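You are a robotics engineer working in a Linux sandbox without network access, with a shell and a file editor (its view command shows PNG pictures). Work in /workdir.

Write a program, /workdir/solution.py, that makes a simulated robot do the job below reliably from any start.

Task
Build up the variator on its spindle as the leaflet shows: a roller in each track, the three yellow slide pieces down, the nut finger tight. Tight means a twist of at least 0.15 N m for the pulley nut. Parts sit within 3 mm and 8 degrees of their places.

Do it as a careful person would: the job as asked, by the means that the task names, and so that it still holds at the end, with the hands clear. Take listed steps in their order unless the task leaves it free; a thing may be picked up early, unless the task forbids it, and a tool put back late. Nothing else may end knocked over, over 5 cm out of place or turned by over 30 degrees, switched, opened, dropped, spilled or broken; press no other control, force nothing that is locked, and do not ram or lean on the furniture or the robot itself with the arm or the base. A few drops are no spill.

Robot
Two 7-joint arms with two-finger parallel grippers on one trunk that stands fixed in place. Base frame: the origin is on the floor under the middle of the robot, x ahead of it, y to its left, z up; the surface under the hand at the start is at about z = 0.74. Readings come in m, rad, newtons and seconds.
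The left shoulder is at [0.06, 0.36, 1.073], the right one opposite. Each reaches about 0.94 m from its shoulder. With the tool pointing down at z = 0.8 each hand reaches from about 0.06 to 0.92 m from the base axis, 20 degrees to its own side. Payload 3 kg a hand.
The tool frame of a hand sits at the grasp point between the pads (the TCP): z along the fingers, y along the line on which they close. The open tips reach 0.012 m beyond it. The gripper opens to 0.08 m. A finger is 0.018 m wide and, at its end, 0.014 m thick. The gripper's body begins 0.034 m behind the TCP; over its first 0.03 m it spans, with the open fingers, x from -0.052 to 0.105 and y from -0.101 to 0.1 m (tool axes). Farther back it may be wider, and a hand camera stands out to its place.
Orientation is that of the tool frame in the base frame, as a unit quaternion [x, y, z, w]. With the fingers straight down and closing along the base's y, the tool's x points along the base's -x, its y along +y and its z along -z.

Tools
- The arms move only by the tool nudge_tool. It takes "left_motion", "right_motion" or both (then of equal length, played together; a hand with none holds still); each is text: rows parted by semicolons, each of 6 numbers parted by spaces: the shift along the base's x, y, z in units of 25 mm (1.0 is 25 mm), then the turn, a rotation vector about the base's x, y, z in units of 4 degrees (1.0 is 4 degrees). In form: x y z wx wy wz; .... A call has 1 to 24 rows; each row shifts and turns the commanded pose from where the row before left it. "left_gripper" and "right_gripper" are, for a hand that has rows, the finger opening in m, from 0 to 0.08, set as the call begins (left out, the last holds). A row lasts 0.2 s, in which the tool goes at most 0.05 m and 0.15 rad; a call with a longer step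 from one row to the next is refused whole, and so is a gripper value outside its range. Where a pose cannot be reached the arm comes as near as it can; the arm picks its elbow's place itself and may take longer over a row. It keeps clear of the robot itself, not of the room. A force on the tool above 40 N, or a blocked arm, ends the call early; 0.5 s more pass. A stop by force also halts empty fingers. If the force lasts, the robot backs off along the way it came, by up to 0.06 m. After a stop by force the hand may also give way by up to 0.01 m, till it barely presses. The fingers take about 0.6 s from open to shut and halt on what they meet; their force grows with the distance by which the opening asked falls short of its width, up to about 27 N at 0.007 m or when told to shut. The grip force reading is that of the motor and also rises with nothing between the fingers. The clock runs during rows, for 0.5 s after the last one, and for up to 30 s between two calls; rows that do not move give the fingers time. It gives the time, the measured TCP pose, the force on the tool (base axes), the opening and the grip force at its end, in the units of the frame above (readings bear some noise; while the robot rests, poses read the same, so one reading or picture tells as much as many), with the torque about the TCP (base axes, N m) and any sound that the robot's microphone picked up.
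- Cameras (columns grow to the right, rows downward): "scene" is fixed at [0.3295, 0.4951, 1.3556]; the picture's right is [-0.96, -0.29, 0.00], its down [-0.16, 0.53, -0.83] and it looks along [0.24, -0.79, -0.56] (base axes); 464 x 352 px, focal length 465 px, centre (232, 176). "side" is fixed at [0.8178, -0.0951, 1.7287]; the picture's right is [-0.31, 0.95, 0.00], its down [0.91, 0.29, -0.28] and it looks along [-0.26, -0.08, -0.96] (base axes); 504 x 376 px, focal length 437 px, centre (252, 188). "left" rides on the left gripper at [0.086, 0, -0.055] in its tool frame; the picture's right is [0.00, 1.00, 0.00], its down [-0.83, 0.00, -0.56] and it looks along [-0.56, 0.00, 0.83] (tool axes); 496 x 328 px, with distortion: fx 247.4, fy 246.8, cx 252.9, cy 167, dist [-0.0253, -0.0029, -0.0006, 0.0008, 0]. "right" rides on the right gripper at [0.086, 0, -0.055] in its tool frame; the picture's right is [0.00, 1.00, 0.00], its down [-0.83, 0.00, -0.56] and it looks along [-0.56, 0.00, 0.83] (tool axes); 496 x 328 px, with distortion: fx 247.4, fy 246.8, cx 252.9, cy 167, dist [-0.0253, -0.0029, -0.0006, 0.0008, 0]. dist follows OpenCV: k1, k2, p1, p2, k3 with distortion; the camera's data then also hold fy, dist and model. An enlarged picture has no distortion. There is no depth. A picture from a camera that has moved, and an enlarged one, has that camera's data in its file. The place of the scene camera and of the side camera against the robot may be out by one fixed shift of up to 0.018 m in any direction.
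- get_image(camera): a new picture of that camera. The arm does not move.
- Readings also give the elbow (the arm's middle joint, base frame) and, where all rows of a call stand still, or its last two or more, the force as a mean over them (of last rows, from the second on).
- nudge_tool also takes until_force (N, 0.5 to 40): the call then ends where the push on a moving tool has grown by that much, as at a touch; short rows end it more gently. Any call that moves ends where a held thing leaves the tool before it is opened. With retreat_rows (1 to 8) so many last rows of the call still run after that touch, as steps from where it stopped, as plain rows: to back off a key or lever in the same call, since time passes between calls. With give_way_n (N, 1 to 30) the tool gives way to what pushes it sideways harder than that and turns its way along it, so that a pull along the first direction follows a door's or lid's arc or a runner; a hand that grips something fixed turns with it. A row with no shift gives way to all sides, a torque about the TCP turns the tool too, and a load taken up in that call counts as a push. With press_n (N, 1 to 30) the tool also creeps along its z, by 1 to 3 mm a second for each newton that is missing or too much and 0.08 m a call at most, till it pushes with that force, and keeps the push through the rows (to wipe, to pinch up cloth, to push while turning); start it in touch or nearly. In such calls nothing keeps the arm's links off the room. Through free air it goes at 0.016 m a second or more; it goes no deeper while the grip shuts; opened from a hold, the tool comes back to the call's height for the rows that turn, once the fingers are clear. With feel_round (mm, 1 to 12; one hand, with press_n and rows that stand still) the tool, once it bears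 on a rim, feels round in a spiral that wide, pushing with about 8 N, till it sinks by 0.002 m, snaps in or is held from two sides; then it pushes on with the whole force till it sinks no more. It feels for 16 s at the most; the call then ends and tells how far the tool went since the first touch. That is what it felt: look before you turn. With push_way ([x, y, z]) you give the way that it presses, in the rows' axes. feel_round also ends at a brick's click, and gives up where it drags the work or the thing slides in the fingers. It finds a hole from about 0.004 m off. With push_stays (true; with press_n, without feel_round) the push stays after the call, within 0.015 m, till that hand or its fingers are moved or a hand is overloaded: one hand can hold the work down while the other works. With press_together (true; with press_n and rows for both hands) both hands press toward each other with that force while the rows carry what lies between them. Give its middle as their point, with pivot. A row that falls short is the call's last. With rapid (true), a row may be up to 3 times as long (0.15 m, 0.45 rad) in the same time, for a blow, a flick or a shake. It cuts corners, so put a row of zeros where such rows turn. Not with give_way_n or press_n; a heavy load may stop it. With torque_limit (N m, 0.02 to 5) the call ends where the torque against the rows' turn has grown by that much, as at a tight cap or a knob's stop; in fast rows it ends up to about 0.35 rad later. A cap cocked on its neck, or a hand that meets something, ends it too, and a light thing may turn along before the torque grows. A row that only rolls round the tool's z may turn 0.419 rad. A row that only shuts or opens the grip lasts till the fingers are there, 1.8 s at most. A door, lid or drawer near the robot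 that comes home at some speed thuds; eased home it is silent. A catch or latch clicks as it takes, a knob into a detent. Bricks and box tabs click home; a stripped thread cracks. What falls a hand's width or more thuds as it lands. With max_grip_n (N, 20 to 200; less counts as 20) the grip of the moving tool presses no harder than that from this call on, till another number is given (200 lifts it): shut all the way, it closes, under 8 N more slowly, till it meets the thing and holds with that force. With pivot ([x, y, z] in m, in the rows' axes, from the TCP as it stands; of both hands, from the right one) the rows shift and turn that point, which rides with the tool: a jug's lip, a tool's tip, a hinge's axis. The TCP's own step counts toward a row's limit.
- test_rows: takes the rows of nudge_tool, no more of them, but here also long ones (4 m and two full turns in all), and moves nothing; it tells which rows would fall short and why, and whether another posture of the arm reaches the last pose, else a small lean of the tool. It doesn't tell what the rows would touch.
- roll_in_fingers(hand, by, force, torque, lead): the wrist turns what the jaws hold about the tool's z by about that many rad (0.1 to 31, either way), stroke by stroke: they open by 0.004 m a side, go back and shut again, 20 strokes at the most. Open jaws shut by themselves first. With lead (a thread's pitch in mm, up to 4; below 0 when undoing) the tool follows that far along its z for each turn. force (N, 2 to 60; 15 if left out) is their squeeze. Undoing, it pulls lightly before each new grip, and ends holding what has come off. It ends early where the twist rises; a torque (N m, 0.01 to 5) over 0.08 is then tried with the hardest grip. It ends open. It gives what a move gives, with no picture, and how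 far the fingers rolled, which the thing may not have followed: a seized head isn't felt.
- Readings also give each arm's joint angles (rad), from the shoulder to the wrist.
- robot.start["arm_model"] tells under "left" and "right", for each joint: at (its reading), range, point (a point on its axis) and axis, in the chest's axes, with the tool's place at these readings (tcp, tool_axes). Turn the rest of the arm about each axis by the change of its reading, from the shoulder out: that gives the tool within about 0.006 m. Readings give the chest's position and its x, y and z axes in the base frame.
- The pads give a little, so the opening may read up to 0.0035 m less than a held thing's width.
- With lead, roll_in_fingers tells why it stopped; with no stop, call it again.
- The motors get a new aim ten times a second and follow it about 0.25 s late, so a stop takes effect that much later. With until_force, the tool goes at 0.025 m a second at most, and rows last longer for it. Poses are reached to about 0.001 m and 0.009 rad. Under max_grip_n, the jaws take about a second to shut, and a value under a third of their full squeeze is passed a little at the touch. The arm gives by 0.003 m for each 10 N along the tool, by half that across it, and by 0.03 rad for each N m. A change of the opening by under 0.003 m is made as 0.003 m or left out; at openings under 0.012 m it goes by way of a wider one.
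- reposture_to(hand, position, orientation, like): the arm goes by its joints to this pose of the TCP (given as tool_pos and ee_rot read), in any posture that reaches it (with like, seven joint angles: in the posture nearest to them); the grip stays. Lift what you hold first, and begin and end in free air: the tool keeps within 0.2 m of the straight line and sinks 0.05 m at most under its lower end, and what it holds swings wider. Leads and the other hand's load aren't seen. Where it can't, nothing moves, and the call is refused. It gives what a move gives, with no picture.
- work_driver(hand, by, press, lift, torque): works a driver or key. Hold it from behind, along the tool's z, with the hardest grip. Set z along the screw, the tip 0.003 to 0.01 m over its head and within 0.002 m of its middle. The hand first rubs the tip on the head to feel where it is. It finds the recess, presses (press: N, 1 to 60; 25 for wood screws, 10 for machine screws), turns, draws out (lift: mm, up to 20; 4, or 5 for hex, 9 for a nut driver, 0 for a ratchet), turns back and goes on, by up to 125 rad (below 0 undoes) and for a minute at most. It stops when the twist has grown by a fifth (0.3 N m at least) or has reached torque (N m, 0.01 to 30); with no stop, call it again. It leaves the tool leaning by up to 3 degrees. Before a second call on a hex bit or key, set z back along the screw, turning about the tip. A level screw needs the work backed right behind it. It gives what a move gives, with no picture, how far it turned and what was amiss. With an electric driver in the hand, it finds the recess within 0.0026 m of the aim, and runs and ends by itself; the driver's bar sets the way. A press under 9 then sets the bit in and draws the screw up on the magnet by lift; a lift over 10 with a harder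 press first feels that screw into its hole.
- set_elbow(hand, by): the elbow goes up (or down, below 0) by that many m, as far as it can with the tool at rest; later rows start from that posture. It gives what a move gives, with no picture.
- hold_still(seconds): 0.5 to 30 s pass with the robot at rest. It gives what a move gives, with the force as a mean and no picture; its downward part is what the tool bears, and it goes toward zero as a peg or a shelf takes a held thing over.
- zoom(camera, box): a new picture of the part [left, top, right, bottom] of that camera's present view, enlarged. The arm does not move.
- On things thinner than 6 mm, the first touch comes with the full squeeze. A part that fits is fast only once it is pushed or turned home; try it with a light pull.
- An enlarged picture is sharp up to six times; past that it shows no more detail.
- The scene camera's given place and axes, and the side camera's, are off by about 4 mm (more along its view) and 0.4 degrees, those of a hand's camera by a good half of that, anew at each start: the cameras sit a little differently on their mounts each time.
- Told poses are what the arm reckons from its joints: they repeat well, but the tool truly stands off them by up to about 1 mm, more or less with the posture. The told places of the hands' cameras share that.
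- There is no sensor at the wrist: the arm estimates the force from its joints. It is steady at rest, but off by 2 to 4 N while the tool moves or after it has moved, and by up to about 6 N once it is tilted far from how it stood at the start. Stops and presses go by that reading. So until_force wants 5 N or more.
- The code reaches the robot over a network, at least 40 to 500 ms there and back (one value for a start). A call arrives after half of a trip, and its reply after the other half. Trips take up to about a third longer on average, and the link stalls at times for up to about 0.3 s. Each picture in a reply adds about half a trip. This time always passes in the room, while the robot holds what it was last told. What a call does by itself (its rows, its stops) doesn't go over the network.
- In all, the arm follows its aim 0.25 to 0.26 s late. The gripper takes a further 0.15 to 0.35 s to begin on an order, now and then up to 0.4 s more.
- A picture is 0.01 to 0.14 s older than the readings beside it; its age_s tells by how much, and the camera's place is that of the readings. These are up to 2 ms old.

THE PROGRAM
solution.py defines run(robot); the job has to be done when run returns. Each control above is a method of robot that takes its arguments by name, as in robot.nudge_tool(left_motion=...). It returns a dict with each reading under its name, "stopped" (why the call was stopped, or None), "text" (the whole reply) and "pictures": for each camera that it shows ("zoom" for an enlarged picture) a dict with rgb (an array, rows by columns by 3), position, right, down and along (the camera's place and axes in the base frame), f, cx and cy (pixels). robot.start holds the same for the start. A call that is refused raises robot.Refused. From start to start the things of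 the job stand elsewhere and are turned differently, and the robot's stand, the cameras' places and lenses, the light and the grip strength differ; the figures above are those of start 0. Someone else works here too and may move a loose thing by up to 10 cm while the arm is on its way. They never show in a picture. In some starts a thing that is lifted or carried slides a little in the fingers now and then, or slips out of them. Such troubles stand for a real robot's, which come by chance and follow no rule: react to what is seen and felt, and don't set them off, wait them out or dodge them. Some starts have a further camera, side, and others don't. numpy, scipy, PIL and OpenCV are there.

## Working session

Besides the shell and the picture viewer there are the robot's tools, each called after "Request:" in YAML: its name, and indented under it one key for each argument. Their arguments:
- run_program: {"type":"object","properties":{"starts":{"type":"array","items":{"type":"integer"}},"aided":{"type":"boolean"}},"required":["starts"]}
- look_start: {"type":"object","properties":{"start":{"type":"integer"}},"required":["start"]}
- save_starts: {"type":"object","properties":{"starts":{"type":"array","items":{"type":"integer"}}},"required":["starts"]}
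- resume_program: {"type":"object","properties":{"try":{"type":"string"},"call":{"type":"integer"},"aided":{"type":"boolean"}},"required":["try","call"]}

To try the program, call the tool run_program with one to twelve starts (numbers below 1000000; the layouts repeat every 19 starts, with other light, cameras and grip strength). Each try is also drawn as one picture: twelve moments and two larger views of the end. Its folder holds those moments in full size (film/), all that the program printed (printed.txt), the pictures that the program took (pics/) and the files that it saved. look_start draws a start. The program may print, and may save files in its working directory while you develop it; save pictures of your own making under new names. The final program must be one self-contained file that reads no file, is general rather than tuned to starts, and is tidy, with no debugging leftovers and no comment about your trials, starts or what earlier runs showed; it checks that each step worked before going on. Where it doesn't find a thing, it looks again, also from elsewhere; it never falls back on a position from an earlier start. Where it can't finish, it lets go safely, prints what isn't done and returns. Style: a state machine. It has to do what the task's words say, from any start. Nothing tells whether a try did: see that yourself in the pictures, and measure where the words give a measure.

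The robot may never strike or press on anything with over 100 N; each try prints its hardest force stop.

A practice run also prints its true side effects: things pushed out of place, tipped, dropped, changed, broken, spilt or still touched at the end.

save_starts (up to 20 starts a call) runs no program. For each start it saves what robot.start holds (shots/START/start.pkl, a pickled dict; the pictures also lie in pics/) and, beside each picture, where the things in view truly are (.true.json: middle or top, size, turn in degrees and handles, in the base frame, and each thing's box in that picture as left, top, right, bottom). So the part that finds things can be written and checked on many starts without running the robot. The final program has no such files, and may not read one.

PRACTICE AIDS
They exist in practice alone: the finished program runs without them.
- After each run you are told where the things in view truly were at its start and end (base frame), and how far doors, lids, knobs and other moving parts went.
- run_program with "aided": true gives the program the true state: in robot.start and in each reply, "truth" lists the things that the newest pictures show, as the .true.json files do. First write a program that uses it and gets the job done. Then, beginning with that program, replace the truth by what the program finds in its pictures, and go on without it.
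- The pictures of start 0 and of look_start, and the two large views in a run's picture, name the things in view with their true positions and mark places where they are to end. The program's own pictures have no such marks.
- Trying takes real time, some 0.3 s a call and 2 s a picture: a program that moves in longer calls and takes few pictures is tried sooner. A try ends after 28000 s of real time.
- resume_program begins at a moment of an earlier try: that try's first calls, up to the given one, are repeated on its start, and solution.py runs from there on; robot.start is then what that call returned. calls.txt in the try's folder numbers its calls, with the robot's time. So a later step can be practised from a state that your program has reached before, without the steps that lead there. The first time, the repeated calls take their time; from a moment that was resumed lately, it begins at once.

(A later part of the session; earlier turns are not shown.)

```bash
cd /workdir/dev; cat p4_arm.py p5_bench.py
```

```text
# ---------------------------------------------------------------- the arm

WIDE_OPEN = 0.08
TOUCH = 8.0


class Setback(Exception):
    """A step did not go as it should; the text says what was seen or felt."""


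class Chain:
    """The joints of one arm. Its postures keep the elbow over the line from the shoulder to the wrist."""

    def __init__(self, start, side):
        model = start['arm_model'][side]
        chest = frame(start['chest position'], start['chest axes'])
        self.axes = unit(model['axis']) @ chest[:3, :3].T
        self.points = carry(chest, model['point'])
        self.tool = chest @ frame(model['tcp'], model['tool_axes'])
        self.angles = np.array(model['at'])
        self.low, self.high = (np.array(model['range']) + (0.08, -0.08)).T
        self.low[3] = 0.5
        self.shoulder = self.points[0]

    def forward(self, angles):
        """The tool poses for a stack of postures, and how each joint moves the tool there."""
        T = pose(np.zeros((len(angles), 3)))
        axes, points = [], []
        for axis, point, turn in zip(self.axes, self.points, (angles - self.angles).T):
            axes.append(T[:, :3, :3] @ axis)
            points.append(carry(T, point[None])[:, 0])
            T = T @ pose(point, np.outer(turn, axis)) @ pose(-point)
        T = T @ self.tool
        return T, np.concatenate([np.cross(axes, T[:, :3, 3] - points), axes], axis=2).transpose(1, 2, 0)

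    def solve(self, tools):
        """The postures for a stack of tool poses, and which of them the arm can take."""
        offset = tools[:, :3, 3] - 0.2 * tools[:, :3, 2] - self.shoulder
        bearing = np.arctan2(offset[:, 1], offset[:, 0])
        angles = np.tile([0, 0.4, 0, 2.0, 0, 0.8, 0], (len(tools), 1))
        angles[:, 0], angles[:, 2] = np.maximum(bearing, 0), np.minimum(bearing, 0)
        angles[:, 6] = bearing - yaw_of(tools @ DOWN)
        for _ in range(20):
            reached, jacobian = self.forward(angles)
            jacobian[:, :, 2] = 0
            miss = difference(reached, tools)
            across = np.swapaxes(jacobian, 1, 2)
            step = (across @ np.linalg.solve(jacobian @ across + 1e-5 * np.eye(6), miss[..., None]))[..., 0]
            angles += step / np.maximum(1, np.abs(step).max(1, keepdims=True) / 0.3)
        middle = (self.low[6] + self.high[6]) / 2
        angles[:, 6] = wrapped(angles[:, 6] - middle) + middle
        within = np.all((angles > self.low) & (angles < self.high), axis=1) & (np.abs(angles[:, 4]) < 1.4)
        return angles, within & (np.abs(miss).max(1) < 0.3 * MM)


class Arm:
    """One arm with its gripper and its camera."""

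    def __init__(self, robot, side):
        self.robot, self.side = robot, side
        self.reading = robot.start
        self.aim = self.tool
        self.held_gap = None
        self.chain = Chain(robot.start, side)
        self.mount_error, self.mat_tint = np.eye(4), None
        self.lens = View(robot.start['pictures'][side], self.mount_error)
        self.mount = inverse(self.tool) @ self.lens.told
        self.mount_samples = 1

    @property
    def tool(self):
        turn = Rotation.from_quat(self.reading[self.side + '_ee_rot']).as_rotvec()
        return pose(self.reading[self.side + '_tool_pos'], turn)

    @property
    def gap(self):
        return self.reading[self.side + '_finger_gap']

    @property
    def angles(self):
        return np.array(self.reading[self.side + '_joint angles'])

    def call(self, control, aim=None, **arguments):
        """Gives an order that leaves the tool at aim, if it runs to its end; tells why it stopped, or None."""
        try:
            self.reading = getattr(self.robot, control)(**arguments)
        except self.robot.Refused as refusal:
            raise Setback(f'{control} was refused: {refusal}') from refusal
        stop = self.reading['stopped']
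        short = any('out of reach' in key for key in self.reading)
        self.aim = self.tool if stop or short or aim is None else aim
        if self.held_gap and (self.gap < self.held_gap - 5 * MM or 'left the tool' in (stop or '')):
            self.held_gap = None
            raise Setback('the part left the fingers')
        return stop

    def play(self, path, opening=None, **options):
        """Runs through a list of tool poses; tells why it stopped early, or None."""
        if opening is not None:
            options[self.side + '_gripper'] = round(float(np.clip(opening, 0, WIDE_OPEN)), 4)
        for first in range(0, len(path), 24):
            poses = np.array([self.aim] + list(path[first:first + 24]))
            steps = difference(poses[:-1], poses[1:]) / np.repeat([0.025, 4 * DEG], 3)
            options[self.side + '_motion'] = '; '.join(' '.join(f'{value:.4f}' for value in step) for step in steps)
            stop = self.call('nudge_tool', poses[-1], **options)
            if stop:
                return stop
        return None

    def line(self, target, stride):
        step = difference(self.aim, target)
        count = int(np.ceil(max(np.linalg.norm(step[:3]) / stride, np.linalg.norm(step[3:]) / 0.06, 1)))
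        return [stepped(self.aim, step * (k + 1) / count) for k in range(count)]

    def expect(self, target, stop):
        miss = difference(self.tool, target)
        if stop or np.linalg.norm(miss[:3]) > 5 * MM or np.linalg.norm(miss[3:]) > 3 * DEG:
            raise Setback(stop or f'the hand ended {np.linalg.norm(miss[:3]) / MM:.0f} mm from its aim')

    def move(self, target, stride=15 * MM):
        """Goes straight through free air."""
        self.expect(target, self.play(self.line(target, stride)))

    def swing(self, target, angles):
        """Goes by the joints through free air."""
        turn = Rotation.from_matrix(target[:3, :3]).as_quat()
        self.expect(target, self.call('reposture_to', target, hand=self.side, position=target[:3, 3].tolist(),
                                      orientation=turn.tolist(), like=angles.tolist()))

    def creep(self, target):
        """Goes slowly, up to the target or to a touch that a second try confirms; tells whether it touched."""
        for _ in range(4):
            before, path = self.tool, self.line(target, 2 * MM)
            if not self.play(path[1:-5:2] + path[-5:], until_force=TOUCH):
                return False
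            if apart(self.tool, before) < 1.5 * MM or apart(self.tool, target) < 3 * MM:
                break
        return True

    def settle(self, target, point):
        """Nudges the tool sideways till a point that rides with it reads right, against the joints' friction."""
        for _ in range(3):
            miss = (carry(target, point) - carry(self.tool, point)) * (1, 1, 0)
            if np.linalg.norm(miss) < 0.5 * MM:
                break
            self.move(pose(0.6 * miss) @ self.aim)

    def open_to(self, opening):
        self.held_gap = None
        self.play([self.aim], opening)

    def finger_poses(self, tool):
        half = self.gap / 2
        return [tool @ upright(0, half, 0), tool @ upright(0, -half, 0, np.pi)]

    def view_from(self, picture):
        view = View(picture, self.mount_error, self.mat_tint)
        view.tool = view.told @ inverse(self.mount)
        view.screens = [(FINGER, place) for place in self.finger_poses(view.tool)]
        return view

    def look(self):
        return self.view_from(self.robot.get_image(camera=self.side)['pictures'][self.side])

    def zoom(self, box):
        reply = self.robot.zoom(camera=self.side, box=[int(round(side)) for side in box])
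        return self.view_from(reply['pictures']['zoom'])

    def look_at(self, points, margin=4 * MM):
        """An enlarged picture that holds these points."""
        lens = self.lens
        lens.told = self.tool @ self.mount
        lens.correct(self.mount_error)
        pixels = lens.project(points).reshape(-1, 2)
        size = np.array([lens.width, lens.height], float)
        extent = np.ptp(pixels, axis=0) + 2 * margin * lens.pixels_per_m(np.reshape(points, (-1, 3)).mean(0))
        half = size * np.clip(np.max(extent / size), 1 / 6, 0.9) / 2
        middle = np.clip((pixels.min(0) + pixels.max(0)) / 2, half, size - half)
        return self.zoom(np.r_[middle - half, middle + half])

    def look_over(self):
        """Six enlarged pictures that cover the view down to the fingertips."""
        width, height = self.lens.width, self.lens.height
        return [self.zoom([left * width, top * height, (left + 0.4) * width, (top + 0.4) * height])
                for top in (0, 0.31) for left in (0, 0.3, 0.6)]

    def learn_mount(self, view):
        """Averages the camera's told place on the hand over the pictures, as single readings are rounded."""
        self.mount_samples += 1
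        self.mount = stepped(self.mount, difference(self.mount, inverse(self.tool) @ view.told) / self.mount_samples)


# ---------------------------------------------------------------- the bench

Board = namedtuple('Board', 'pose half_width')
BOARD_LEAN = 33 * DEG
BOARD_HEIGHT = 0.28
LITTER_HEIGHT = 10 * MM
BERTH = 3 * MM
BRINK = 10 * MM
FAR = 15 * MM


def disc(radius):
    return cv2.getStructuringElement(cv2.MORPH_ELLIPSE, (2 * radius + 1, 2 * radius + 1))


def distance_to(mask):
    return cv2.distanceTransform(np.uint8(~mask), cv2.DIST_L2, 5) * MM


class Bench:
    """The fixture, the parts and what else stands about; its maps have cells of 1 mm, with rows along y."""
    CELLS = (660, 840)

    def __init__(self, fixture):
        self.fixture = fixture
        self.table = fixture[2, 3]
        self.corner = np.r_[fixture[:2, 3] - (0.32, 0.42), self.table]
        self.parts = []
        self.boards = []
        self.wall = -np.inf
        self.top = np.ones(self.CELLS[::-1], bool)
        self.litter = np.ones(self.CELLS[::-1])
        self.free = self.litter

    def places(self, cells):
        cells = np.asarray(cells, float)
        return self.corner + np.concatenate([cells, 0 * cells[..., :1]], axis=-1) * MM

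    def read(self, chart, points):
        cells = np.clip(np.round((points[..., :2] - self.corner[:2]) / MM).astype(int), 0, np.subtract(self.CELLS, 1))
        return chart[cells[..., 1], cells[..., 0]]

    def chart(self, views):
        """The paints in these pictures, laid out on the table."""
        chart = np.full(self.CELLS[::-1], UNSEEN, np.uint8)
        for view in views:
            lens = np.array([[view.focal[0], 0, view.centre[0]], [0, view.focal[1], view.centre[1]], [0, 0, 1]])
            to_pixels = lens @ view.T[:3, :3].T @ np.c_[MM * X, MM * Y, self.corner - view.eye]
            piece = cv2.warpPerspective(view.paints, to_pixels, self.CELLS, borderValue=UNSEEN,
                                        flags=cv2.INTER_NEAREST | cv2.WARP_INVERSE_MAP)
            chart = np.where(piece == UNSEEN, chart, piece)
        return chart

    def shadow(self, eye, points, margin=3):
        """The cells that a thing with these corners hides from the eye."""
        rays = points - eye
        cells = ((eye + rays * ((self.table - eye[2]) / rays[:, 2:]))[:, :2] - self.corner[:2]) / MM
        mask = np.zeros(self.CELLS[::-1], np.uint8)
        cv2.fillConvexPoly(mask, cv2.convexHull(np.int32(np.round(cells))), 1)
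        return cv2.dilate(mask, disc(margin)) > 0

    def explained(self, eye):
        """For each paint, the cells in which the things known so far show it to the eye."""
        beyond = distance_to(~self.top) < BRINK
        for board in self.boards:
            face = [(height * np.tan(BOARD_LEAN), side * board.half_width, height) for height in (0, 0.15) for side in (-1, 1)]
            beyond = beyond | self.shadow(eye, carry(board.pose, face))
        cells = {GREY: beyond.copy(), GREEN: beyond.copy(), GOLD: beyond.copy()}
        shaft = np.linalg.norm(FIXTURE.corners[:, :2], axis=1) < 10 * MM
        base = FIXTURE.corners[:, 2] < 15 * MM
        for which in (shaft, base, ~shaft & ~base):
            cells[GREY] |= self.shadow(eye, carry(self.fixture, FIXTURE.corners[which]))
        for part in self.parts:
            corners = part.kind.shape.corners
            cells[GREY] |= self.shadow(eye, carry(part.pose, corners))
            core = self.shadow(eye, carry(part.pose, corners[np.linalg.norm(corners[:, :2], axis=1) < 17 * MM]))
            if part.kind is ROLLER:
                cells[GREEN] |= core
            if part.kind in (SHEAVE, SLIDE, NUT) or part.kind is ROLLER and not part.seated:
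                cells[GOLD] |= core
        return cells

    def patches(self, chart, eye):
        """The patches of paint that nothing known explains: their places and the kinds they may be, big ones first."""
        left = {paint: np.uint8((chart == paint) & ~cells) for paint, cells in self.explained(eye).items()}
        width = distance_to(cv2.morphologyEx(left[GREY] | left[GOLD], cv2.MORPH_CLOSE, disc(9)) == 0)
        while width.max() > 28 * MM:
            cell = np.unravel_index(np.argmax(width), width.shape)[::-1]
            yield self.places(cell), (SHEAVE, PLATE)
            cv2.circle(width, tuple(map(int, cell)), 70, 0, -1)
        for paint, kinds in ((GREEN, (ROLLER,)), (GOLD, (SLIDE, NUT)), (GREY, (BOSS, WASHER))):
            mask = cv2.morphologyEx(left[paint], cv2.MORPH_OPEN, disc(2 if paint == GOLD else 1))
            _, _, sizes, middles = cv2.connectedComponentsWithStats(cv2.morphologyEx(mask, cv2.MORPH_CLOSE, disc(3)))
            for area, middle in sorted(zip(sizes[:, cv2.CC_STAT_AREA], middles), key=lambda patch: -patch[0]):
                if 50 < area < 1800:
                    yield self.places(middle), kinds

    def outline_table(self, charts):
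        """Finds the top of the table, the wall beside it and the feet of the leaflets that stand on it."""
        bare = cv2.morphologyEx(np.uint8(np.any([chart == MAT for chart in charts], axis=0)), cv2.MORPH_OPEN, disc(4))
        _, labels, sizes, _ = cv2.connectedComponentsWithStats(bare)
        bare = (bare > 0) & (sizes[labels, cv2.CC_STAT_AREA] > 5000)
        rows, columns = np.nonzero(bare)
        self.wall = self.corner[1] + np.percentile(rows, 0.2) * MM
        top = np.zeros(bare.shape, np.uint8)
        cv2.fillConvexPoly(top, cv2.convexHull(np.int32(np.c_[columns, rows])), 1)
        rows = np.unique(rows)
        ends = self.places(np.c_[bare.shape[1] - np.argmax(bare[rows, ::-1], axis=1), rows])
        seen = np.any([chart != UNSEEN for chart in charts], axis=0)
        ends = ends[(ends[:, 0] > self.fixture[0, 3] + 0.08) & self.read(seen, ends + 10 * MM * X)]
        self.boards, open_ends = [], np.ones(len(ends), bool)
        while len(self.boards) < 3 and open_ends.sum() > 50:
            board, on_it = self.straightest(ends, open_ends)
            if on_it.sum() < 50:
                break
            self.boards.append(board)
            open_ends &= ~on_it
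            foot = carry(board.pose, rectangle(0, 0.3, -board.half_width, board.half_width, 0))
            cv2.fillConvexPoly(top, np.int32((foot - self.corner)[:, :2] / MM), 0)
        self.top = top > 0

    @staticmethod
    def straightest(ends, open_ends):
        """The longest straight stretch among the far ends of the mat that no mat shows behind."""
        best = (None, np.zeros(len(ends), bool))
        for yaw in np.arange(-25, 25.1, 0.5) * DEG:
            depth = ends[:, 0] * np.cos(yaw) + ends[:, 1] * np.sin(yaw)
            bins = np.round(depth[open_ends] / (2 * MM))
            values, counts = np.unique(bins, return_counts=True)
            foot = np.mean(depth[open_ends][np.abs(bins - values[np.argmax(counts)]) <= 1])
            near = open_ends & (np.abs(depth - foot) < 2 * MM)
            stretch = np.cumsum(depth > foot + 6 * MM)
            near &= stretch == np.argmax(np.bincount(stretch, near))
            if near.sum() > best[1].sum():
                first, last = ends[near][[0, -1]]
                best = Board(upright(*(first + last) / 2, yaw), np.linalg.norm(last - first) / 2), near
        return best

    def note_litter(self, sights):
        """Maps the low things that are no parts, and how far each cell is from them and from the table's edge."""
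        charts = [chart for chart, _ in sights]
        bare = np.any([chart == MAT for chart in charts], axis=0)
        other = np.any([(chart == WOOD) | (chart != UNSEEN) & ~self.explained(eye)[GREY] for chart, eye in sights], axis=0)
        litter = cv2.morphologyEx(np.uint8(other & ~bare & self.top), cv2.MORPH_OPEN, disc(2)) > 0
        seen = np.any([chart != UNSEEN for chart in charts], axis=0)
        self.litter = distance_to(litter)
        self.free = distance_to(litter | ~self.top | ~seen)

    def seated(self, kind):
        return [part for part in self.parts if part.seated and part.kind is kind]

    def loose(self, kind=None):
        return [part for part in self.parts if not part.seated and kind in (None, part.kind)]

    def missing(self, kind):
        return sum(part.kind is kind and (part.seated or part.score > BEYOND_DOUBT) for part in self.parts) < kind.count

    def add(self, part):
        """Notes a part that is on the table; of two in one place, or of one too many, the less sure one is dropped."""
        if self.read(distance_to(~self.top), part.middle) < BRINK:
            return
        twins = [other for other in self.parts if (other.kind is part.kind or not other.seated)
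                 and np.linalg.norm(other.middle - part.middle) < 12 * MM]
        if any(twin.seated or twin.score >= part.score for twin in twins):
            return
        self.parts = [other for other in self.parts if other not in twins] + [part]
        if len(self.loose(part.kind) + self.seated(part.kind)) > part.kind.count:
            self.parts.remove(min(self.loose(part.kind), key=lambda other: other.score))

    def due(self):
        """The kind of part that the leaflet asks for next, or None."""
        return next((kind for kind in STEPS if len(self.seated(kind)) < kind.count), None)

    def off_spindle(self, point):
        return np.linalg.norm(point[..., :2] - self.fixture[:2, 3], axis=-1)

    def levels(self, eye, place):
        """The heights on which a thing may lie that the eye sees in front of this place on the table."""
        deck = self.table + (64.5 if self.seated(PLATE) else 47 if self.seated(SHEAVE) else 25) * MM
        over_deck = eye + (place - eye) * (deck + 8 * MM - eye[2]) / (place[2] - eye[2])
        return [self.table] + [deck] * bool(self.off_spindle(over_deck) < 60 * MM)

    def floor(self, part):
        """The height down to which the fingertips can go beside a part."""
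        on_the_plate = self.seated(PLATE) and not part.on_table and self.off_spindle(part.middle) < 55 * MM
        return self.table + (PLATE.seat[1] + 3) * MM * bool(on_the_plate)

    def seats(self, kind):
        """The poses in which a part of this kind would sit right; the leaflet has one guide rib toward the robot."""
        sheave = self.seated(SHEAVE)
        centre = sheave[0].pose if sheave and kind.seat[0] else self.fixture
        first = (yaw_of(sheave[0].pose) if sheave else np.pi) + (30 * DEG if kind is ROLLER else 0)
        count = {ROLLER: 6, SHEAVE: 3, PLATE: 3, SLIDE: 3}.get(kind, 12)
        return np.array([upright(*centre[:2, 3], self.fixture[2, 3] + kind.seat[1] * MM, first + 2 * np.pi * k / count)
                         @ pose(kind.seat[0] * MM * X) for k in range(count)])

    def free_seats(self, part):
        others = [other for other in self.parts if other.kind is part.kind and other is not part]
        seats = self.seats(part.kind)
        return seats[[all(np.linalg.norm(seat[:2, 3] - other.pose[:2, 3]) > 12 * MM for other in others) for seat in seats]]

    def own_seat(self, part):
        """The seat that is nearest to a part."""
        seats = self.seats(part.kind)
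        return seats[np.argmin(np.linalg.norm(seats[:, :3, 3] - part.pose[:3, 3], axis=1))]

    def nearly_seated(self, part):
        miss = part.middle - carry(self.own_seat(part), part.kind.shape.middle)
        return np.linalg.norm(miss[:2]) < 6 * MM and abs(miss[2]) < 14 * MM and part.kind.askew(part.pose) < 25 * DEG

    def hulls(self, parts):
        return [(FIXTURE_HULL, self.fixture)] + [(part.kind.hull, part.pose) for part in parts]

    def obstacles(self, without=None):
        return self.hulls([part for part in self.parts if part is not without])

    def obstacles_at_its_turn(self, part):
        """What will stand about when this part is due, with the variator as high as it gets."""
        later = STEPS[STEPS.index(part.kind):]
        others = [other for other in self.loose() if other is not part and other.kind in later]
        return self.hulls(others) + [(VARIATOR_HULL, self.fixture)] * (later[0] not in (BOSS, SHEAVE))

    def clearance(self, points, hulls, far=FAR):
        """For each set of points in a stack: its least distance from the hulls, the leaflets and the wall, up to far."""
        points = np.float32(points)
        x, y, z = np.ascontiguousarray(np.moveaxis(points, -1, 0))
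        least = np.minimum(y - np.float32(self.wall + BERTH), far)
        for board in self.boards:
            depth, side, height = np.moveaxis(carry(np.float32(inverse(board.pose)), points), -1, 0)
            ahead = height * np.float32(np.sin(BOARD_LEAN)) - depth * np.float32(np.cos(BOARD_LEAN)) - BERTH
            outside = [ahead, np.abs(side) - np.float32(board.half_width), height - BOARD_HEIGHT]
            least = np.minimum(least, np.linalg.norm(np.maximum(outside, 0), axis=0))
        for hull, place in hulls:
            corners = np.float32(carry(place, hull.corners))
            low, high = corners.min(0) - far, corners.max(0) + far
            near = (z < high[2]) & (x > low[0]) & (x < high[0]) & (y > low[1]) & (y < high[1])
            if near.any():
                least[near] = np.minimum(least[near], hull.distance(carry(np.float32(inverse(place)), points[near])))
        return least.min(axis=-1)

    def litter_clearance(self, points):
        above = np.maximum(points[..., 2] - self.table - LITTER_HEIGHT, 0)
        return np.hypot(self.read(self.litter, points), above).min(axis=-1)
```

```bash
cd /workdir/dev; cat p6_planner.py
```

```text
# ---------------------------------------------------------------- choosing grasps, places, viewpoints and routes

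Grasp = namedtuple('Grasp', 'cost part pose tool hover width opening direct')
HOVER = 62 * MM
SPARE = 10 * MM
MARGIN = 14 * MM
EASY = 25
DETOUR = 45
PITCHES = np.arange(-35, 51, 5) * DEG
SKEWS = np.array([0, -14, 14, -28, 28]) * DEG
SHIFTS = np.array([0, -5, 5]) * MM
LIFTS = np.array([0, 15, 30, 50, 75, 100, 130, 170, 220]) * MM
YAWS = np.arange(0, 360, 15) * DEG
NOTHING = np.zeros((0, 3))


def lacking(value, enough):
    """By how many mm a distance falls short."""
    return np.maximum(enough - value / MM, 0)


class Planner:
    """Weighs the ways in which the hand can do a thing; costs are in points, and lower is better."""

    def __init__(self, arm, bench):
        self.arm, self.bench, self.chain = arm, bench, arm.chain

    def room(self, tools, gap, hulls, load=NOTHING, aloft=False):
        """The hand's least distance from everything; the table counts for its tips and its load only when aloft."""
        bench, rooms = self.bench, []
        for some in np.array_split(tools, 1 + len(tools) // 200):
            low, high = carry(some, np.concatenate([both_fingers(FINGER_SKIN, gap), load])), carry(some, ARM_SKIN)
            floor = high[..., 2].min(1) - bench.table - BERTH
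            if aloft:
                floor = np.minimum(floor, low[..., 2].min(1) - bench.table) - LITTER_HEIGHT
            rooms.append(np.min([bench.clearance(low, hulls), bench.clearance(high, hulls, FAR + 2 * MM) - 2 * MM, floor], axis=0))
        return np.concatenate(rooms)

    def sight(self, tools, point, hulls):
        """How far the line from the camera to a point passes from everything."""
        rays = (tools @ self.arm.mount)[:, :3, 3] - point
        return self.bench.clearance(point + unit(rays)[:, None] * np.arange(16, 130, 4)[:, None] * MM, hulls)

    def workable(self, tools, hovers=None):
        """The postures at these poses, and whether the arm can come straight to each, from above as a rule."""
        angles, fine = self.chain.solve(np.concatenate([tools, raised(tools, HOVER) if hovers is None else hovers]))
        low, high = np.split(angles, 2)
        wrist_flips = (low[:, 5] * high[:, 5] < 0.005) & (np.maximum(np.abs(low[:, 4]), np.abs(high[:, 4])) > 0.7)
        return low, np.logical_and(*np.split(fine, 2)) & (np.abs(high - low).max(1) < 0.7) & ~wrist_flips

    def rate(self, part, poses, tools, grip, hulls, direct, spare=SPARE):
        """The possible ones among these grasps of a part, each with its cost."""
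        bench, width = self.bench, grip.width * MM
        tips = both_fingers(TIP_SKIN, width + spare)
        lift = np.maximum(bench.floor(part) + 0.3 * MM - carry(tools, tips)[..., 2].min(1), 0)
        tools = raised(tools, lift)
        hovers = backed(tools, HOVER) if part.on_table else raised(tools, HOVER)
        fine = lift <= max(grip.bite - grip.least, 0) * MM
        fine &= bench.clearance(carry(tools, np.concatenate([tips, both_fingers(TIP_SKIN, width)])), hulls) > 0.8 * MM
        if fine.any():
            fine[fine] = self.workable(tools[fine], hovers[fine])[1]
        if not fine.any():
            return []
        poses, tools, hovers = poses[fine], tools[fine], hovers[fine]
        room = self.room(tools, width + spare, hulls)
        cost = 0.5 * lacking(room, 10) ** 2 + 8 * lacking(bench.litter_clearance(carry(tools, tips)), 3)
        cost += 0.3 * tilt_of(tools @ DOWN) / DEG + 30 * np.abs(tools[:, 2, 1]) + DETOUR * (not direct)
        cost += lacking(self.sight(hovers, part.middle, hulls), 8) + 2 * np.abs(self.chain.solve(tools)[0] - self.arm.angles).max(1)
        for missed in part.missed:
            cost += 25 * (np.linalg.norm(difference(tools, missed) / np.repeat([10 * MM, 25 * DEG], 3), axis=1) < 1)
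        return [Grasp(cost[k], part, poses[k], tools[k], hovers[k], width, width + spare, direct)
                for k in np.flatnonzero(room > 0.8 * MM)]

    def direct_grasps(self, part, hulls):
        """The grasps with which the part can be fitted at once."""
        kind, grip = part.kind, part.kind.grips[0]
        if kind.askew(part.pose) > 40 * DEG:
            return []
        place = np.multiply(grip.centre, MM) + (TIP - grip.bite * MM) * UP
        holds = np.array([frame(place, [np.cross(UP, axis), axis, -UP]) for axis in grip.axes])
        if kind.seat[0]:
            holds = np.array([hold for hold in holds if self.chain.solve(self.bench.free_seats(part) @ hold)[1].any()])
        twins = [np.eye(4)]
        if kind is ROLLER:
            twins = [pose(turn=yaw * UP) @ pose(turn=roll * DEG * Y) for yaw in (0, np.pi) for roll in range(-30, 31, 10)]
        poses = np.repeat(kind.plainest(part.pose) @ np.array(twins), len(holds), axis=0)
        return self.rate(part, poses, poses @ np.tile(holds, (len(twins), 1, 1)), grip, hulls, True) if len(holds) else []

    def fetching_grasps(self, part, hulls, tight=False):
        """The best grasps with which a part can be set down elsewhere; tight ones open less, askew or off its middle."""
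        kind, place, grasps = part.kind, part.kind.plainest(part.pose), []
        grips = kind.grips[1:] if kind is ROLLER or kind is NUT and kind.askew(place) > 40 * DEG else kind.grips
        pitches = PITCHES[np.abs(PITCHES) < 31 * DEG] if kind in (SHEAVE, PLATE) else PITCHES
        for grip, skew in itertools.product(grips, SKEWS if tight else [0]):
            offsets = itertools.product(SHIFTS, [0], (grip.bite, grip.least + 0.5)) if tight else [(0, 0, grip.bite - 0.5)]
            ways = np.concatenate([pose(turn=np.outer(pitches, Y)) @ pose((x, y, bite * MM - TIP)) for x, y, bite in offsets])
            tools = []
            for axis in np.array(grip.axes) @ (upright(0, 0, 0, skew) @ place)[:3, :3].T:
                if abs(axis[2]) < (0.45 if tight else 0.15) and not (skew and len(grip.axes) > 6):
                    up = unit(UP - axis[2] * axis)
                    tools += list(frame(carry(place, np.multiply(grip.centre, MM)), [np.cross(up, axis), axis, -up]) @ ways)
            if tools:
                across = np.ptp(carry(place, kind.shape.corners) @ tools[0][:3, 1]) / MM if skew else grip.width
                poses = np.tile(place, (len(tools), 1, 1))
                grasps += self.rate(part, poses, np.array(tools), grip._replace(width=across), hulls, False,
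                                    SPARE / 2 if tight else SPARE)
        rated = []
        for grasp in sorted(grasps, key=lambda grasp: grasp.cost)[:60 if tight else 300]:
            held = inverse(grasp.tool) @ place
            setting = min(self.settings(part, held)[1][0], DETOUR if tight else np.inf)
            rated.append(grasp._replace(cost=grasp.cost + setting + tight * abs(carry(held, kind.shape.middle)[0]) / MM))
        return [grasp for grasp in rated if np.isfinite(grasp.cost)]

    def best_grasp(self, parts, fetch=False, at_its_turn=False):
        """The cheapest grasp of any of these parts, or None; with fetch, one for setting it aside."""
        hulls = self.bench.obstacles_at_its_turn if at_its_turn else self.bench.obstacles
        grasps = [] if fetch else [grasp for part in parts for grasp in self.direct_grasps(part, hulls(part))]
        if all(grasp.cost > DETOUR for grasp in grasps):
            grasps += [grasp for part in parts for grasp in self.fetching_grasps(part, hulls(part))]
        if all(grasp.cost > DETOUR + EASY for grasp in grasps) and not at_its_turn:
            grasps += [grasp._replace(cost=grasp.cost + EASY)
                       for part in parts for grasp in self.fetching_grasps(part, hulls(part), tight=True)]
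        return min(grasps, key=lambda grasp: grasp.cost, default=None)

    def settings(self, part, held, as_it_lay=False):
        """Tool poses that set a held part down at the origin, with their costs, best first.

        It is set upright; one that lies upside down is first laid on its side.
        """
        kind = part.kind
        up = (DOWN @ held)[:3, :3] @ part.pose[2, :3] if as_it_lay else kind.up(DOWN @ held)
        exact = np.clip(-np.arctan2(up[0], up[2]), PITCHES[0], PITCHES[-1])
        tools = pointing_down((0, 0, 0)) @ pose(turn=np.outer([exact] if as_it_lay else np.r_[PITCHES, exact], Y))
        low = np.concatenate([carry(held, kind.skin), TIP_SKIN])
        shift = -carry(tools @ held, kind.shape.middle[None])[:, 0]
        shift[:, 2] = np.maximum(-carry(tools, low)[..., 2].min(1), 7 * MM - carry(tools, PALM.corners)[..., 2].min(1))
        tools = pose(shift) @ tools
        off, tipping = kind.askew(tools @ held) / DEG * (not as_it_lay), kind.tipping
        if kind.askew(part.pose) > 135 * DEG:
            off, tipping = np.maximum(off - 90, 0), min(tipping, 28)
        fall = carry(tools @ held, kind.skin)[..., 2].min(1)
        cost = np.where(off > tipping, np.inf, 0.8 * off + 0.2 * tilt_of(tools @ DOWN) / DEG + 2 * fall / MM)
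        order = np.argsort(cost)
        return tools[order], cost[order]

    def clear_spots(self, part, hulls, avoid):
        """Places on the table where a part may stand, the most promising ones first and well apart."""
        bench, radius = self.bench, min(part.kind.shape.radius, 55 * MM)
        spots = bench.places(np.mgrid[0:bench.CELLS[0]:10, 0:bench.CELLS[1]:10].reshape(2, -1).T)
        edge = bench.read(bench.free, spots) - radius
        round_about = bench.clearance(spots[:, None] + 2 * MM * UP, hulls, 0.1) - radius
        cost = lacking(edge, 25) + lacking(round_about, 35) + 0.5 * lacking(bench.off_spindle(spots), 150)
        cost += 0.3 * lacking(0.12 - np.abs(np.linalg.norm((spots - self.chain.shoulder)[:, :2], axis=1) - 0.53), 0)
        cost += 30 * np.linalg.norm(spots - part.middle, axis=1) + 0.3 * lacking(spots[:, 1] - bench.wall, 130)
        cost[(edge < 2 * MM) | (round_about < 4 * MM)] = np.inf
        for spot in avoid:
            cost[np.linalg.norm((spots - spot)[:, :2], axis=1) < 30 * MM] = np.inf
        for _ in range(16):
            if np.isfinite(cost.min()):
                spot = spots[np.argmin(cost)]
                cost[np.linalg.norm(spots - spot, axis=1) < 35 * MM] = np.inf
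                yield spot

    def putting_down(self, part, held, width, avoid, as_it_lay=False):
        """The tool pose that sets a held part where it can best be taken again, or None."""
        kind, bench, best = part.kind, self.bench, (np.inf, None)
        hulls, load = bench.obstacles(part), carry(held, kind.skin)
        settings, costs = self.settings(part, held, as_it_lay)
        count = min(3, np.isfinite(costs).sum())
        settings = (pose(turn=np.outer(YAWS, UP))[:, None] @ settings[:count]).reshape(-1, 4, 4)
        for spot in self.clear_spots(part, hulls, avoid) if count else []:
            tools = pose(spot) @ settings
            angles, fine = self.workable(tools)
            room = self.room(tools, width + SPARE, hulls)
            hand = carry(tools, np.concatenate([PALM.corners, both_fingers(TIP_SKIN, width + SPARE)]))
            cost = np.tile(costs[:count], len(YAWS)) - costs[0] + np.abs(angles - self.arm.angles).max(1)
            cost += 0.3 * lacking(room, 12) ** 2 + 8 * lacking(bench.litter_clearance(hand), 5)
            cost[~fine | (room < 3 * MM)] = np.inf
            for k in np.argsort(cost)[:4]:
                if cost[k] < best[0] and self.corners(raised(tools[k], 30 * MM), hulls, load):
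                    total = cost[k] + self.retaking(Part(kind, kind.at_rest(tools[k] @ held, bench.table)), part)
                    best = min(best, (total, tools[k]), key=lambda choice: choice[0])
            if best[0] < EASY:
                break
        return best[1] if best[1] is not None or as_it_lay else self.putting_down(part, held, width, avoid, True)

    def retaking(self, then, part):
        """How hard it will be to take a part again from where it then lies, beyond what the way it lies entails."""
        hulls = self.bench.obstacles(part) + self.bench.obstacles_at_its_turn(part)
        grasps = self.direct_grasps(then, hulls) or self.fetching_grasps(then, hulls)
        return min((grasp.cost for grasp in grasps), default=300) - 2 * DETOUR * (then.kind.askew(then.pose) > 1)

    def viewpoint(self, part, unlike=None):
        """A tool pose with a clear view of a part, the present one if it will do; unlike is an eye to keep away from."""
        point, hulls, mount = part.middle, self.bench.obstacles(part), self.arm.mount
        nearest = 0.13 + part.kind.shape.radius
        tools = [pointing_down((0, 0, 0), yaw, pitch * DEG) for yaw in YAWS[::2] for pitch in (-20, 0, 20)]
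        tools = [pose(point - carry(tool @ mount, distance * Z)) @ tool for tool in tools for distance in (nearest, nearest + 0.06)]
        tools = np.array([self.arm.aim] + tools)
        angles, fine = self.chain.solve(tools)
        cameras = tools @ mount
        x, y, z = np.einsum('nij,ni->jn', cameras[:, :3, :3], point - cameras[:, :3, 3])
        fine[0] = (abs(x[0]) < 0.6 * z[0] and abs(y[0] + 0.1 * z[0]) < 0.36 * z[0] and z[0] < nearest + 0.08)
        cost = 2 * lacking(self.sight(tools, point, hulls), 8) + 2 * np.abs(angles - self.arm.angles).max(1)
        cost[1:] += 5 + 0.1 * tilt_of(tools[1:] @ DOWN) / DEG + 50 * (z[1:] - nearest)
        if unlike is not None:
            cost += 60 * np.maximum(unit(cameras[:, :3, 3] - point) @ unit(unlike - point) - 0.8, 0) / 0.2
        for k in np.argsort(np.where(fine, cost, np.inf))[:fine.sum()]:
            if k == 0 or self.room(tools[[k]], self.arm.gap, self.bench.obstacles(), aloft=True)[0] > MARGIN:
                return tools[k]
        raise Setback(f'there is no place from which to see the {part.kind.name}')

    def corners(self, end, hulls, load):
        """The poses over this one, or else over and beside it, that leave room to swing; with their postures."""
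        gap = self.arm.gap
        for aside in np.vstack([np.zeros(3), ring(20 * MM, 0, 8), ring(40 * MM, 0, 8)]):
            tools = pose(aside) @ raised(end, LIFTS[1:] if aside.any() else LIFTS)
            angles, fine = self.chain.solve(tools)
            fine[0] |= np.allclose(tools[0], self.arm.aim)
            fine = np.logical_and.accumulate(fine) & (self.room(tools, gap, hulls, load, True) > MARGIN)
            ways = [pose(np.outer((0.3, 0.6), tool[:3, 3] - end[:3, 3])) @ end for tool in tools]
            found = [(tools[k], angles[k]) for k in np.flatnonzero(fine)
                     if not aside.any() or self.room(ways[k], gap, hulls, load, True).min() > 2 * MM]
            if found:
                return found
        return []

    def route(self, start, target, hulls, load):
        """The lowest clear way: straight up, over by the joints, straight down. Gives its two corners and a posture."""
        pairs = itertools.product(self.corners(start, hulls, load), self.corners(target, hulls, load))
        for (first, leave), (second, arrive) in sorted(pairs, key=lambda pair: pair[0][0][2, 3] + pair[1][0][2, 3]):
            count = int(np.sum(np.abs(arrive - leave) * (0.7, 0.7, 0.5, 0.5, 0.3, 0.3, 0.12)) / (12 * MM)) + 3
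            path = self.chain.forward(np.linspace(leave, arrive, count))[0]
            if self.room(path, self.arm.gap, hulls, load, True).min() > MARGIN - 1 * MM:
                return first, second, arrive
        return None
```

```bash
cd /workdir/dev; sed -n 1,290p p7_job.py
```

```text
# ---------------------------------------------------------------- the job

TABLE = 0.74
OVERVIEWS = [((0.52, -0.24, 1.04), 10), ((0.45, -0.10, 1.08), 10), ((0.45, -0.38, 1.08), 10), ((0.58, -0.24, 1.10), 0)]
CALIBRATION_VIEWS = [(0.05, 0.21, 0), (-0.05, 0.21, 0), (0, 0.13, -60), (0, 0.13, 0), (0, 0.13, 60), (0, 0.13, 120),
                     (0, 0.13, 180), (0, 0.21, 150), (0, 0.21, 60)]
SURVEY_VIEWS = [((-0.08, -0.04, 0.29), 0, 15), ((0, -0.04, 0.29), 0, 0), ((0.03, 0, 0.27), 180, 15),
                ((0.05, 0.15, 0.27), 0, 10), ((0.05, -0.17, 0.27), 0, 10), ((-0.06, 0.15, 0.29), 60, 10)]
THREAD_PITCH = 1.25
FLAT = 11 * MM
TIGHT = 0.15
MISHAPS = (Setback, ValueError, IndexError, cv2.error)
MOST_SETBACKS = 40
MOST_GRASPS = 60
MOST_SCREWINGS = 20


class Job:
    """The state machine: each state is a method that gives the next state, and a Setback leads to recover."""

    def __init__(self, robot):
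        self.arm, self.other_arm = Arm(robot, 'right'), Arm(robot, 'left')
        self.bench = self.planner = None
        self.grasp = self.part = self.held = self.taken = self.seat = None
        self.calibrated = self.inspected = False
        self.cleared, self.spots_taken = set(), []
        self.setbacks = self.grasps = self.screwings = self.looks = self.vain_surveys = 0

    def run(self):
        state = self.make_way
        while state:
            try:
                state = state()
            except MISHAPS as setback:
                print(f'{state.__name__}: {setback}')
                self.setbacks += 1
                state = self.recover if self.setbacks < MOST_SETBACKS else self.give_up

    # ------------------------------------------------ moving and looking

    def travel(self, target):
        """Takes the hand, and what it holds, clear of everything to a pose."""
        arm, bench = self.arm, self.bench
        load = carry(self.held, self.part.kind.skin) if arm.held_gap else NOTHING
        hulls = bench.obstacles(self.part if arm.held_gap else None)
        step = difference(arm.aim, target)
        if np.linalg.norm(step[:3]) < 15 * MM and np.linalg.norm(step[3:]) < 6 * DEG:
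            return arm.move(target) if step.any() else None
        routes = [self.planner.route(arm.aim, target, hulls, load)]
        if not routes[0]:
            above = pointing_down(bench.fixture[:3, 3] + (0, 0, 0.24), 30 * DEG)
            routes = [self.planner.route(arm.aim, above, hulls, load), self.planner.route(above, target, hulls, load)]
        if not all(routes):
            raise Setback('there is no clear way for the hand')
        for first, second, angles in routes:
            if first[2, 3] > arm.aim[2, 3] + 1 * MM:
                arm.move(first)
            arm.swing(second, angles)
        if arm.aim[2, 3] > target[2, 3] + 1 * MM and arm.creep(target):
            raise Setback('the hand touched something on its way down')
        return None

    def picture(self, shape, T, margin, target=None):
        """An enlarged picture of a shape, which knows what may stand in front of it; target is the part that it is."""
        view = self.arm.look_at(carry(T, shape.corners), margin)
        in_hand = self.part if self.arm.held_gap else None
        view.screens += [(FIXTURE, self.bench.fixture)]
        view.screens += [(part.kind.shape, view.tool @ self.held if part is in_hand else part.pose)
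                         for part in self.bench.parts if part is not target and (part.seated or part is in_hand)]
        return view

    def observe(self, part, margin, unlike=None):
        self.travel(self.planner.viewpoint(part, unlike))
        return self.picture(part.kind.shape, part.pose, margin, part)

    def identify(self, eye, place, kinds):
        """Enlarges a patch of the survey and adds the part that it shows, if that is one not yet known."""
        bench, found = self.bench, []
        size = max(kind.shape.radius for kind in kinds)
        view = self.arm.look_at(place + ring(size, 0, 8), 18 * MM)
        view.screens += [(FIXTURE, bench.fixture)] + [(part.kind.shape, part.pose) for part in bench.parts if part.seated]
        for level in bench.levels(eye, place):
            for kind in kinds:
                point = view.on_level(view.project(place), level + np.ptp(kind.shape.corners[:, 2]) * 0.65)[0]
                fit, on_table = recognise(view, kind, point, level, bench.table, 10 * MM + size / 5)
                if fit.score > SURE:
                    fallen = kind.askew(fit.pose) > 40 * DEG
                    found.append(Part(kind, fit.pose, on_table=on_table, score=fit.score * (0.55 if fallen else 1)))
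        if found:
            bench.add(max(found, key=lambda part: part.score))

    def see_in_hand(self):
        """Measures how the part sits in the fingers, unless something hides it; tells whether it may be there."""
        kind = self.part.kind
        view = self.picture(kind.shape, self.arm.tool @ self.held, 7 * MM, self.part)
        if view.share_in_sight(kind.shape, view.tool @ self.held) < 0.4:
            return True
        tilts = [0] if kind.spin is Y else [0, 8, -8, 18, -18, 30, -30]
        guesses = [view.tool @ pose(TIP / 2 * Z, tilt * DEG * Y) @ pose(-TIP / 2 * Z) @ self.held for tilt in tilts]
        fit = best_fit(view, kind.shape, guesses, 8 * MM, (4, 0.5, 4, 1, 10, 3), view.tool[:3, :3], kind.spin)
        if fit.score > SURE:
            doubt = (7 if kind is ROLLER else 2) * MM
            self.held = inverse(view.tool) @ view.drawn_toward(kind.shape, fit.pose, view.tool @ self.taken, doubt)
        return fit.score > SURE

    def see_sheave(self):
        """Measures the sheave anew, as it turns freely on the boss, and the plate while no slide piece ties it."""
        bench = self.bench
        sheave, plates = bench.seated(SHEAVE)[0], bench.seated(PLATE)
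        view = self.picture(SHEAVE.shape, sheave.pose, 3 * MM, sheave)
        for turns in ([0, 3, -3], range(-57, 60, 6)):
            guesses = [sheave.pose @ pose(turn=turn * DEG * UP) for turn in turns]
            if plates:
                centre = refine([view], SHEAVE.shape, sheave.pose, (1, 1, 0.01, 0.01, 0.01, 0.01)).pose
                fits = [refine([view], RIBS, upright(*centre[:3, 3], yaw_of(T)), TURNING) for T in guesses]
                fit = max(fits, key=lambda fit: fit.score)
            else:
                fit = best_fit(view, SHEAVE.shape, guesses, 1.5 * MM, (1, 1, 0.01, 0.01, 0.01, 3), tries=2)
            if fit.score > SURE + 0.05 and bench.off_spindle(fit.pose[:3, 3]) < 2.5 * MM:
                for part in bench.seated(ROLLER) + bench.seated(SLIDE) + plates + [sheave]:
                    part.pose = fit.pose @ inverse(sheave.pose) @ part.pose
                break
        if plates and not bench.seated(SLIDE):
            view.screens = [screen for screen in view.screens if screen[0] is not PLATE.shape] + [(RIBS, sheave.pose)]
            guesses = [bench.own_seat(plates[0]) @ pose(turn=turn * DEG * UP) for turn in (0, 2, -2, 4, -4)]
            plates[0].pose = best_fit(view, PLATE.shape, guesses, 1 * MM, (1, 1, 0.01, 0.01, 0.01, 3), tries=5).pose

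    def sits_right(self, part, view):
        """Measures a part at its seat, and marks it as seated, as loose or as gone."""
        kind, bench = part.kind, self.bench
        seat = bench.own_seat(part)
        start = upright(*seat[:3, 3], yaw_of(seat if kind.seat[0] else part.pose))
        if kind.seat[0]:
            turns = [np.zeros(3)] + [15 * DEG * axis for axis in ([X, -X] if kind is ROLLER else [X, -X, Y, -Y])]
        else:
            turns = np.outer(np.arange(0, kind.period or 1, 10) * DEG, UP)
        guesses = [raised(start, height * MM) @ pose(turn=turn)
                   for height in np.arange(0, kind.entry + 1, 4 + kind.entry / 6) for turn in turns]
        fit = best_fit(view, kind.shape, guesses, 3 * MM, (3, 3, 3, 3, 3, 5), spin=kind.spin)
        fit = max(fit, refine([view], kind.shape, start, LEVEL, spin=kind.spin), key=lambda fit: fit.score)
        if fit.score < SURE:
            bench.parts.remove(part)
            part.seated = False
            return False
        part.pose = view.drawn_toward(kind.shape, fit.pose, start, (3 if kind is SLIDE else 1) * MM)
        part.on_table = False
        miss = np.linalg.norm(part.middle - carry(start, kind.shape.middle))
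        turn = wrapped(yaw_of(fit.pose) - yaw_of(seat), kind.period * DEG) if kind in (ROLLER, PLATE, SLIDE) else 0
        part.seated = miss < 2.2 * MM and max(kind.askew(fit.pose), abs(turn)) < 7 * DEG
        if part.seated:
            part.pose = upright(*seat[:3, 3], yaw_of(fit.pose))
        return part.seated

    def nut_is_down(self):
        """Measures the nut between the open fingers; it counts as seated only once it is tight."""
        nut = self.part
        down = self.sits_right(nut, self.picture(NUT.shape, nut.pose, 10 * MM, nut))
        nut.seated = False
        return down

    def let_go(self, width):
        self.arm.open_to(self.arm.gap + width)
        self.arm.move(raised(self.arm.aim, HOVER))

    # ------------------------------------------------ getting to know the bench

    def make_way(self):
        self.other_arm.move(pointing_down((0.30, 0.28, 1.06)), 30 * MM)
        return self.find_spindle

    def find_spindle(self):
        arm = self.arm
        for position, pitch in OVERVIEWS:
            overview = pointing_down(position, 0, pitch * DEG)
            arm.swing(overview, arm.chain.solve(overview[None])[0][0])
            view = arm.look()
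            places = view.on_level(np.mgrid[0.1:0.91:0.08, 0.08:0.7:0.1].reshape(2, -1).T * (view.width, view.height), TABLE)
            rough = sorted((slide_over(view, FIXTURE, upright(*place), 45 * MM) for place in places), key=lambda fit: -fit.score)
            for guess in rough[:5]:
                close = arm.look_at(carry(guess.pose, FIXTURE.corners), 20 * MM)
                guesses = [guess.pose @ pose(turn=turn * DEG * UP) for turn in range(-40, 50, 10)]
                fit = best_fit(close, FIXTURE, guesses, 12 * MM, (10, 10, 3, 0.1, 0.1, 5))
                if fit.score > 0.45:
                    around = view.project(carry(fit.pose, np.concatenate([ring(r * MM, 0) for r in range(80, 180, 10)])))
                    arm.mat_tint = np.median(view.sample(view.tint(), around[view.inside(around)][None])[0], axis=0)
                    self.bench = Bench(upright(*fit.pose[:3, 3], yaw_of(fit.pose)))
                    self.planner = Planner(arm, self.bench)
                    return self.calibrate
        print('the spindle is nowhere to be seen')
        return self.give_up

    def calibrate(self):
        arm, fixture, views = self.arm, self.bench.fixture, []
        arm.open_to(30 * MM)
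        for aside, height, yaw in CALIBRATION_VIEWS:
            self.travel(pointing_down(fixture[:3, 3] + (0, aside, height), yaw * DEG))
            views.append(arm.look_at(carry(fixture, FIXTURE.corners)))
            arm.learn_mount(views[-1])
        self.travel(pointing_down(fixture[:3, 3] + SURVEY_VIEWS[0][0]))
        fingers = arm.look_at(np.concatenate([carry(place, PAD.corners) for place in arm.finger_poses(arm.tool)]))
        fingers.screens = []
        mount_error, fit = calibrate(views, [(fingers, arm.finger_poses(fingers.tool))], fixture, arm.mount_error)
        if fit.score < SURE:
            raise Setback('the pictures of the fixture do not agree')
        arm.mount_error, self.calibrated = mount_error, True
        self.bench = Bench(fit.pose)
        self.planner = Planner(arm, self.bench)
        return self.survey

    def survey(self):
        """Finds all loose parts anew, from more and more sides while one is missing."""
        bench, sights = self.bench, []
        for offset, yaw, pitch in SURVEY_VIEWS:
            if len(sights) >= 2 and not any(bench.missing(kind) for kind in STEPS):
                break
            self.travel(pointing_down(bench.fixture[:3, 3] + offset, yaw * DEG, pitch * DEG))
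            views = self.arm.look_over()
            sights.append((bench.chart(views), views[0].eye))
            if len(sights) == 1:
                bench.parts = [part for part in bench.parts if part.seated]
            if len(sights) <= 2:
                bench.outline_table([chart for chart, _ in sights])
            tried = []
            while len(tried) < 30:
                patch = next(((place, kinds) for place, kinds in bench.patches(*sights[-1]) if any(map(bench.missing, kinds))
                              and all(np.linalg.norm(place - other) > 4 * MM for other in tried)), None)
                if not patch:
                    break
                tried.append(patch[0])
                self.identify(views[0].eye, *patch)
        bench.note_litter(sights)
        self.spots_taken = []
        self.vain_surveys = 0 if bench.loose(bench.due()) else self.vain_surveys + 1
        return self.choose

    # ------------------------------------------------ one part

    def choose(self):
        """Decides which part to take next, and how."""
        bench, planner, kind = self.bench, self.planner, self.bench.due()
        if kind is PLATE and not self.inspected:
            return self.inspect
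        if kind is None:
            return self.finish
        parts = bench.loose(kind)
        if not parts and self.vain_surveys < 2:
            return self.survey
        for part in parts:
            if bench.nearly_seated(part) and part.rechecks < 4 and kind is not NUT:
                part.rechecks += 1
                self.part = part
                return self.press_home if kind.seat[0] else self.check
        self.grasp, self.looks = None, 0
        if kind is SHEAVE:
            self.grasp = self.in_the_way()
        self.grasp = self.grasp or planner.best_grasp(parts)
        if not self.grasp:
            near = [other for other in bench.loose() for part in parts if other is not part
                    and np.linalg.norm(other.middle - part.middle) < other.kind.shape.radius + 60 * MM]
            self.grasp = planner.best_grasp(near, fetch=True)
        if not self.grasp or self.grasps >= MOST_GRASPS:
            print(f'the {kind.name} ' + ('cannot be taken' if parts else 'is nowhere to be seen'))
            return self.give_up
        self.part = self.grasp.part
        return self.approach

    def in_the_way(self):
        """A grasp for a part that the variator would shut in, and that can still be moved; or None."""
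        for part in self.bench.loose():
            if part.kind is not SHEAVE and self.bench.off_spindle(part.middle) < 0.17 and part not in self.cleared:
                later = self.planner.best_grasp([part], at_its_turn=True)
                if not later or later.cost > DETOUR + EASY:
                    now = self.planner.best_grasp([part], fetch=True)
                    if now and (not later or now.cost < later.cost - 5):
                        return now
                self.cleared.add(part)
        return None

    def approach(self):
        """Hovers over the part, measures it from there and plans the grasp anew."""
        arm, bench, part, kind = self.arm, self.bench, self.part, self.part.kind
        self.travel(self.grasp.hover)
        view = self.observe(part, 12 * MM)
        level = bench.table if part.on_table else carry(part.pose, kind.shape.corners)[:, 2].min()
        fit, on_table = recognise(view, kind, part.middle, level, bench.table, 12 * MM, [part.pose])
        if fit.score < SURE:
            bench.parts.remove(part)
            raise Setback(f'the {kind.name} is not where it was')
```

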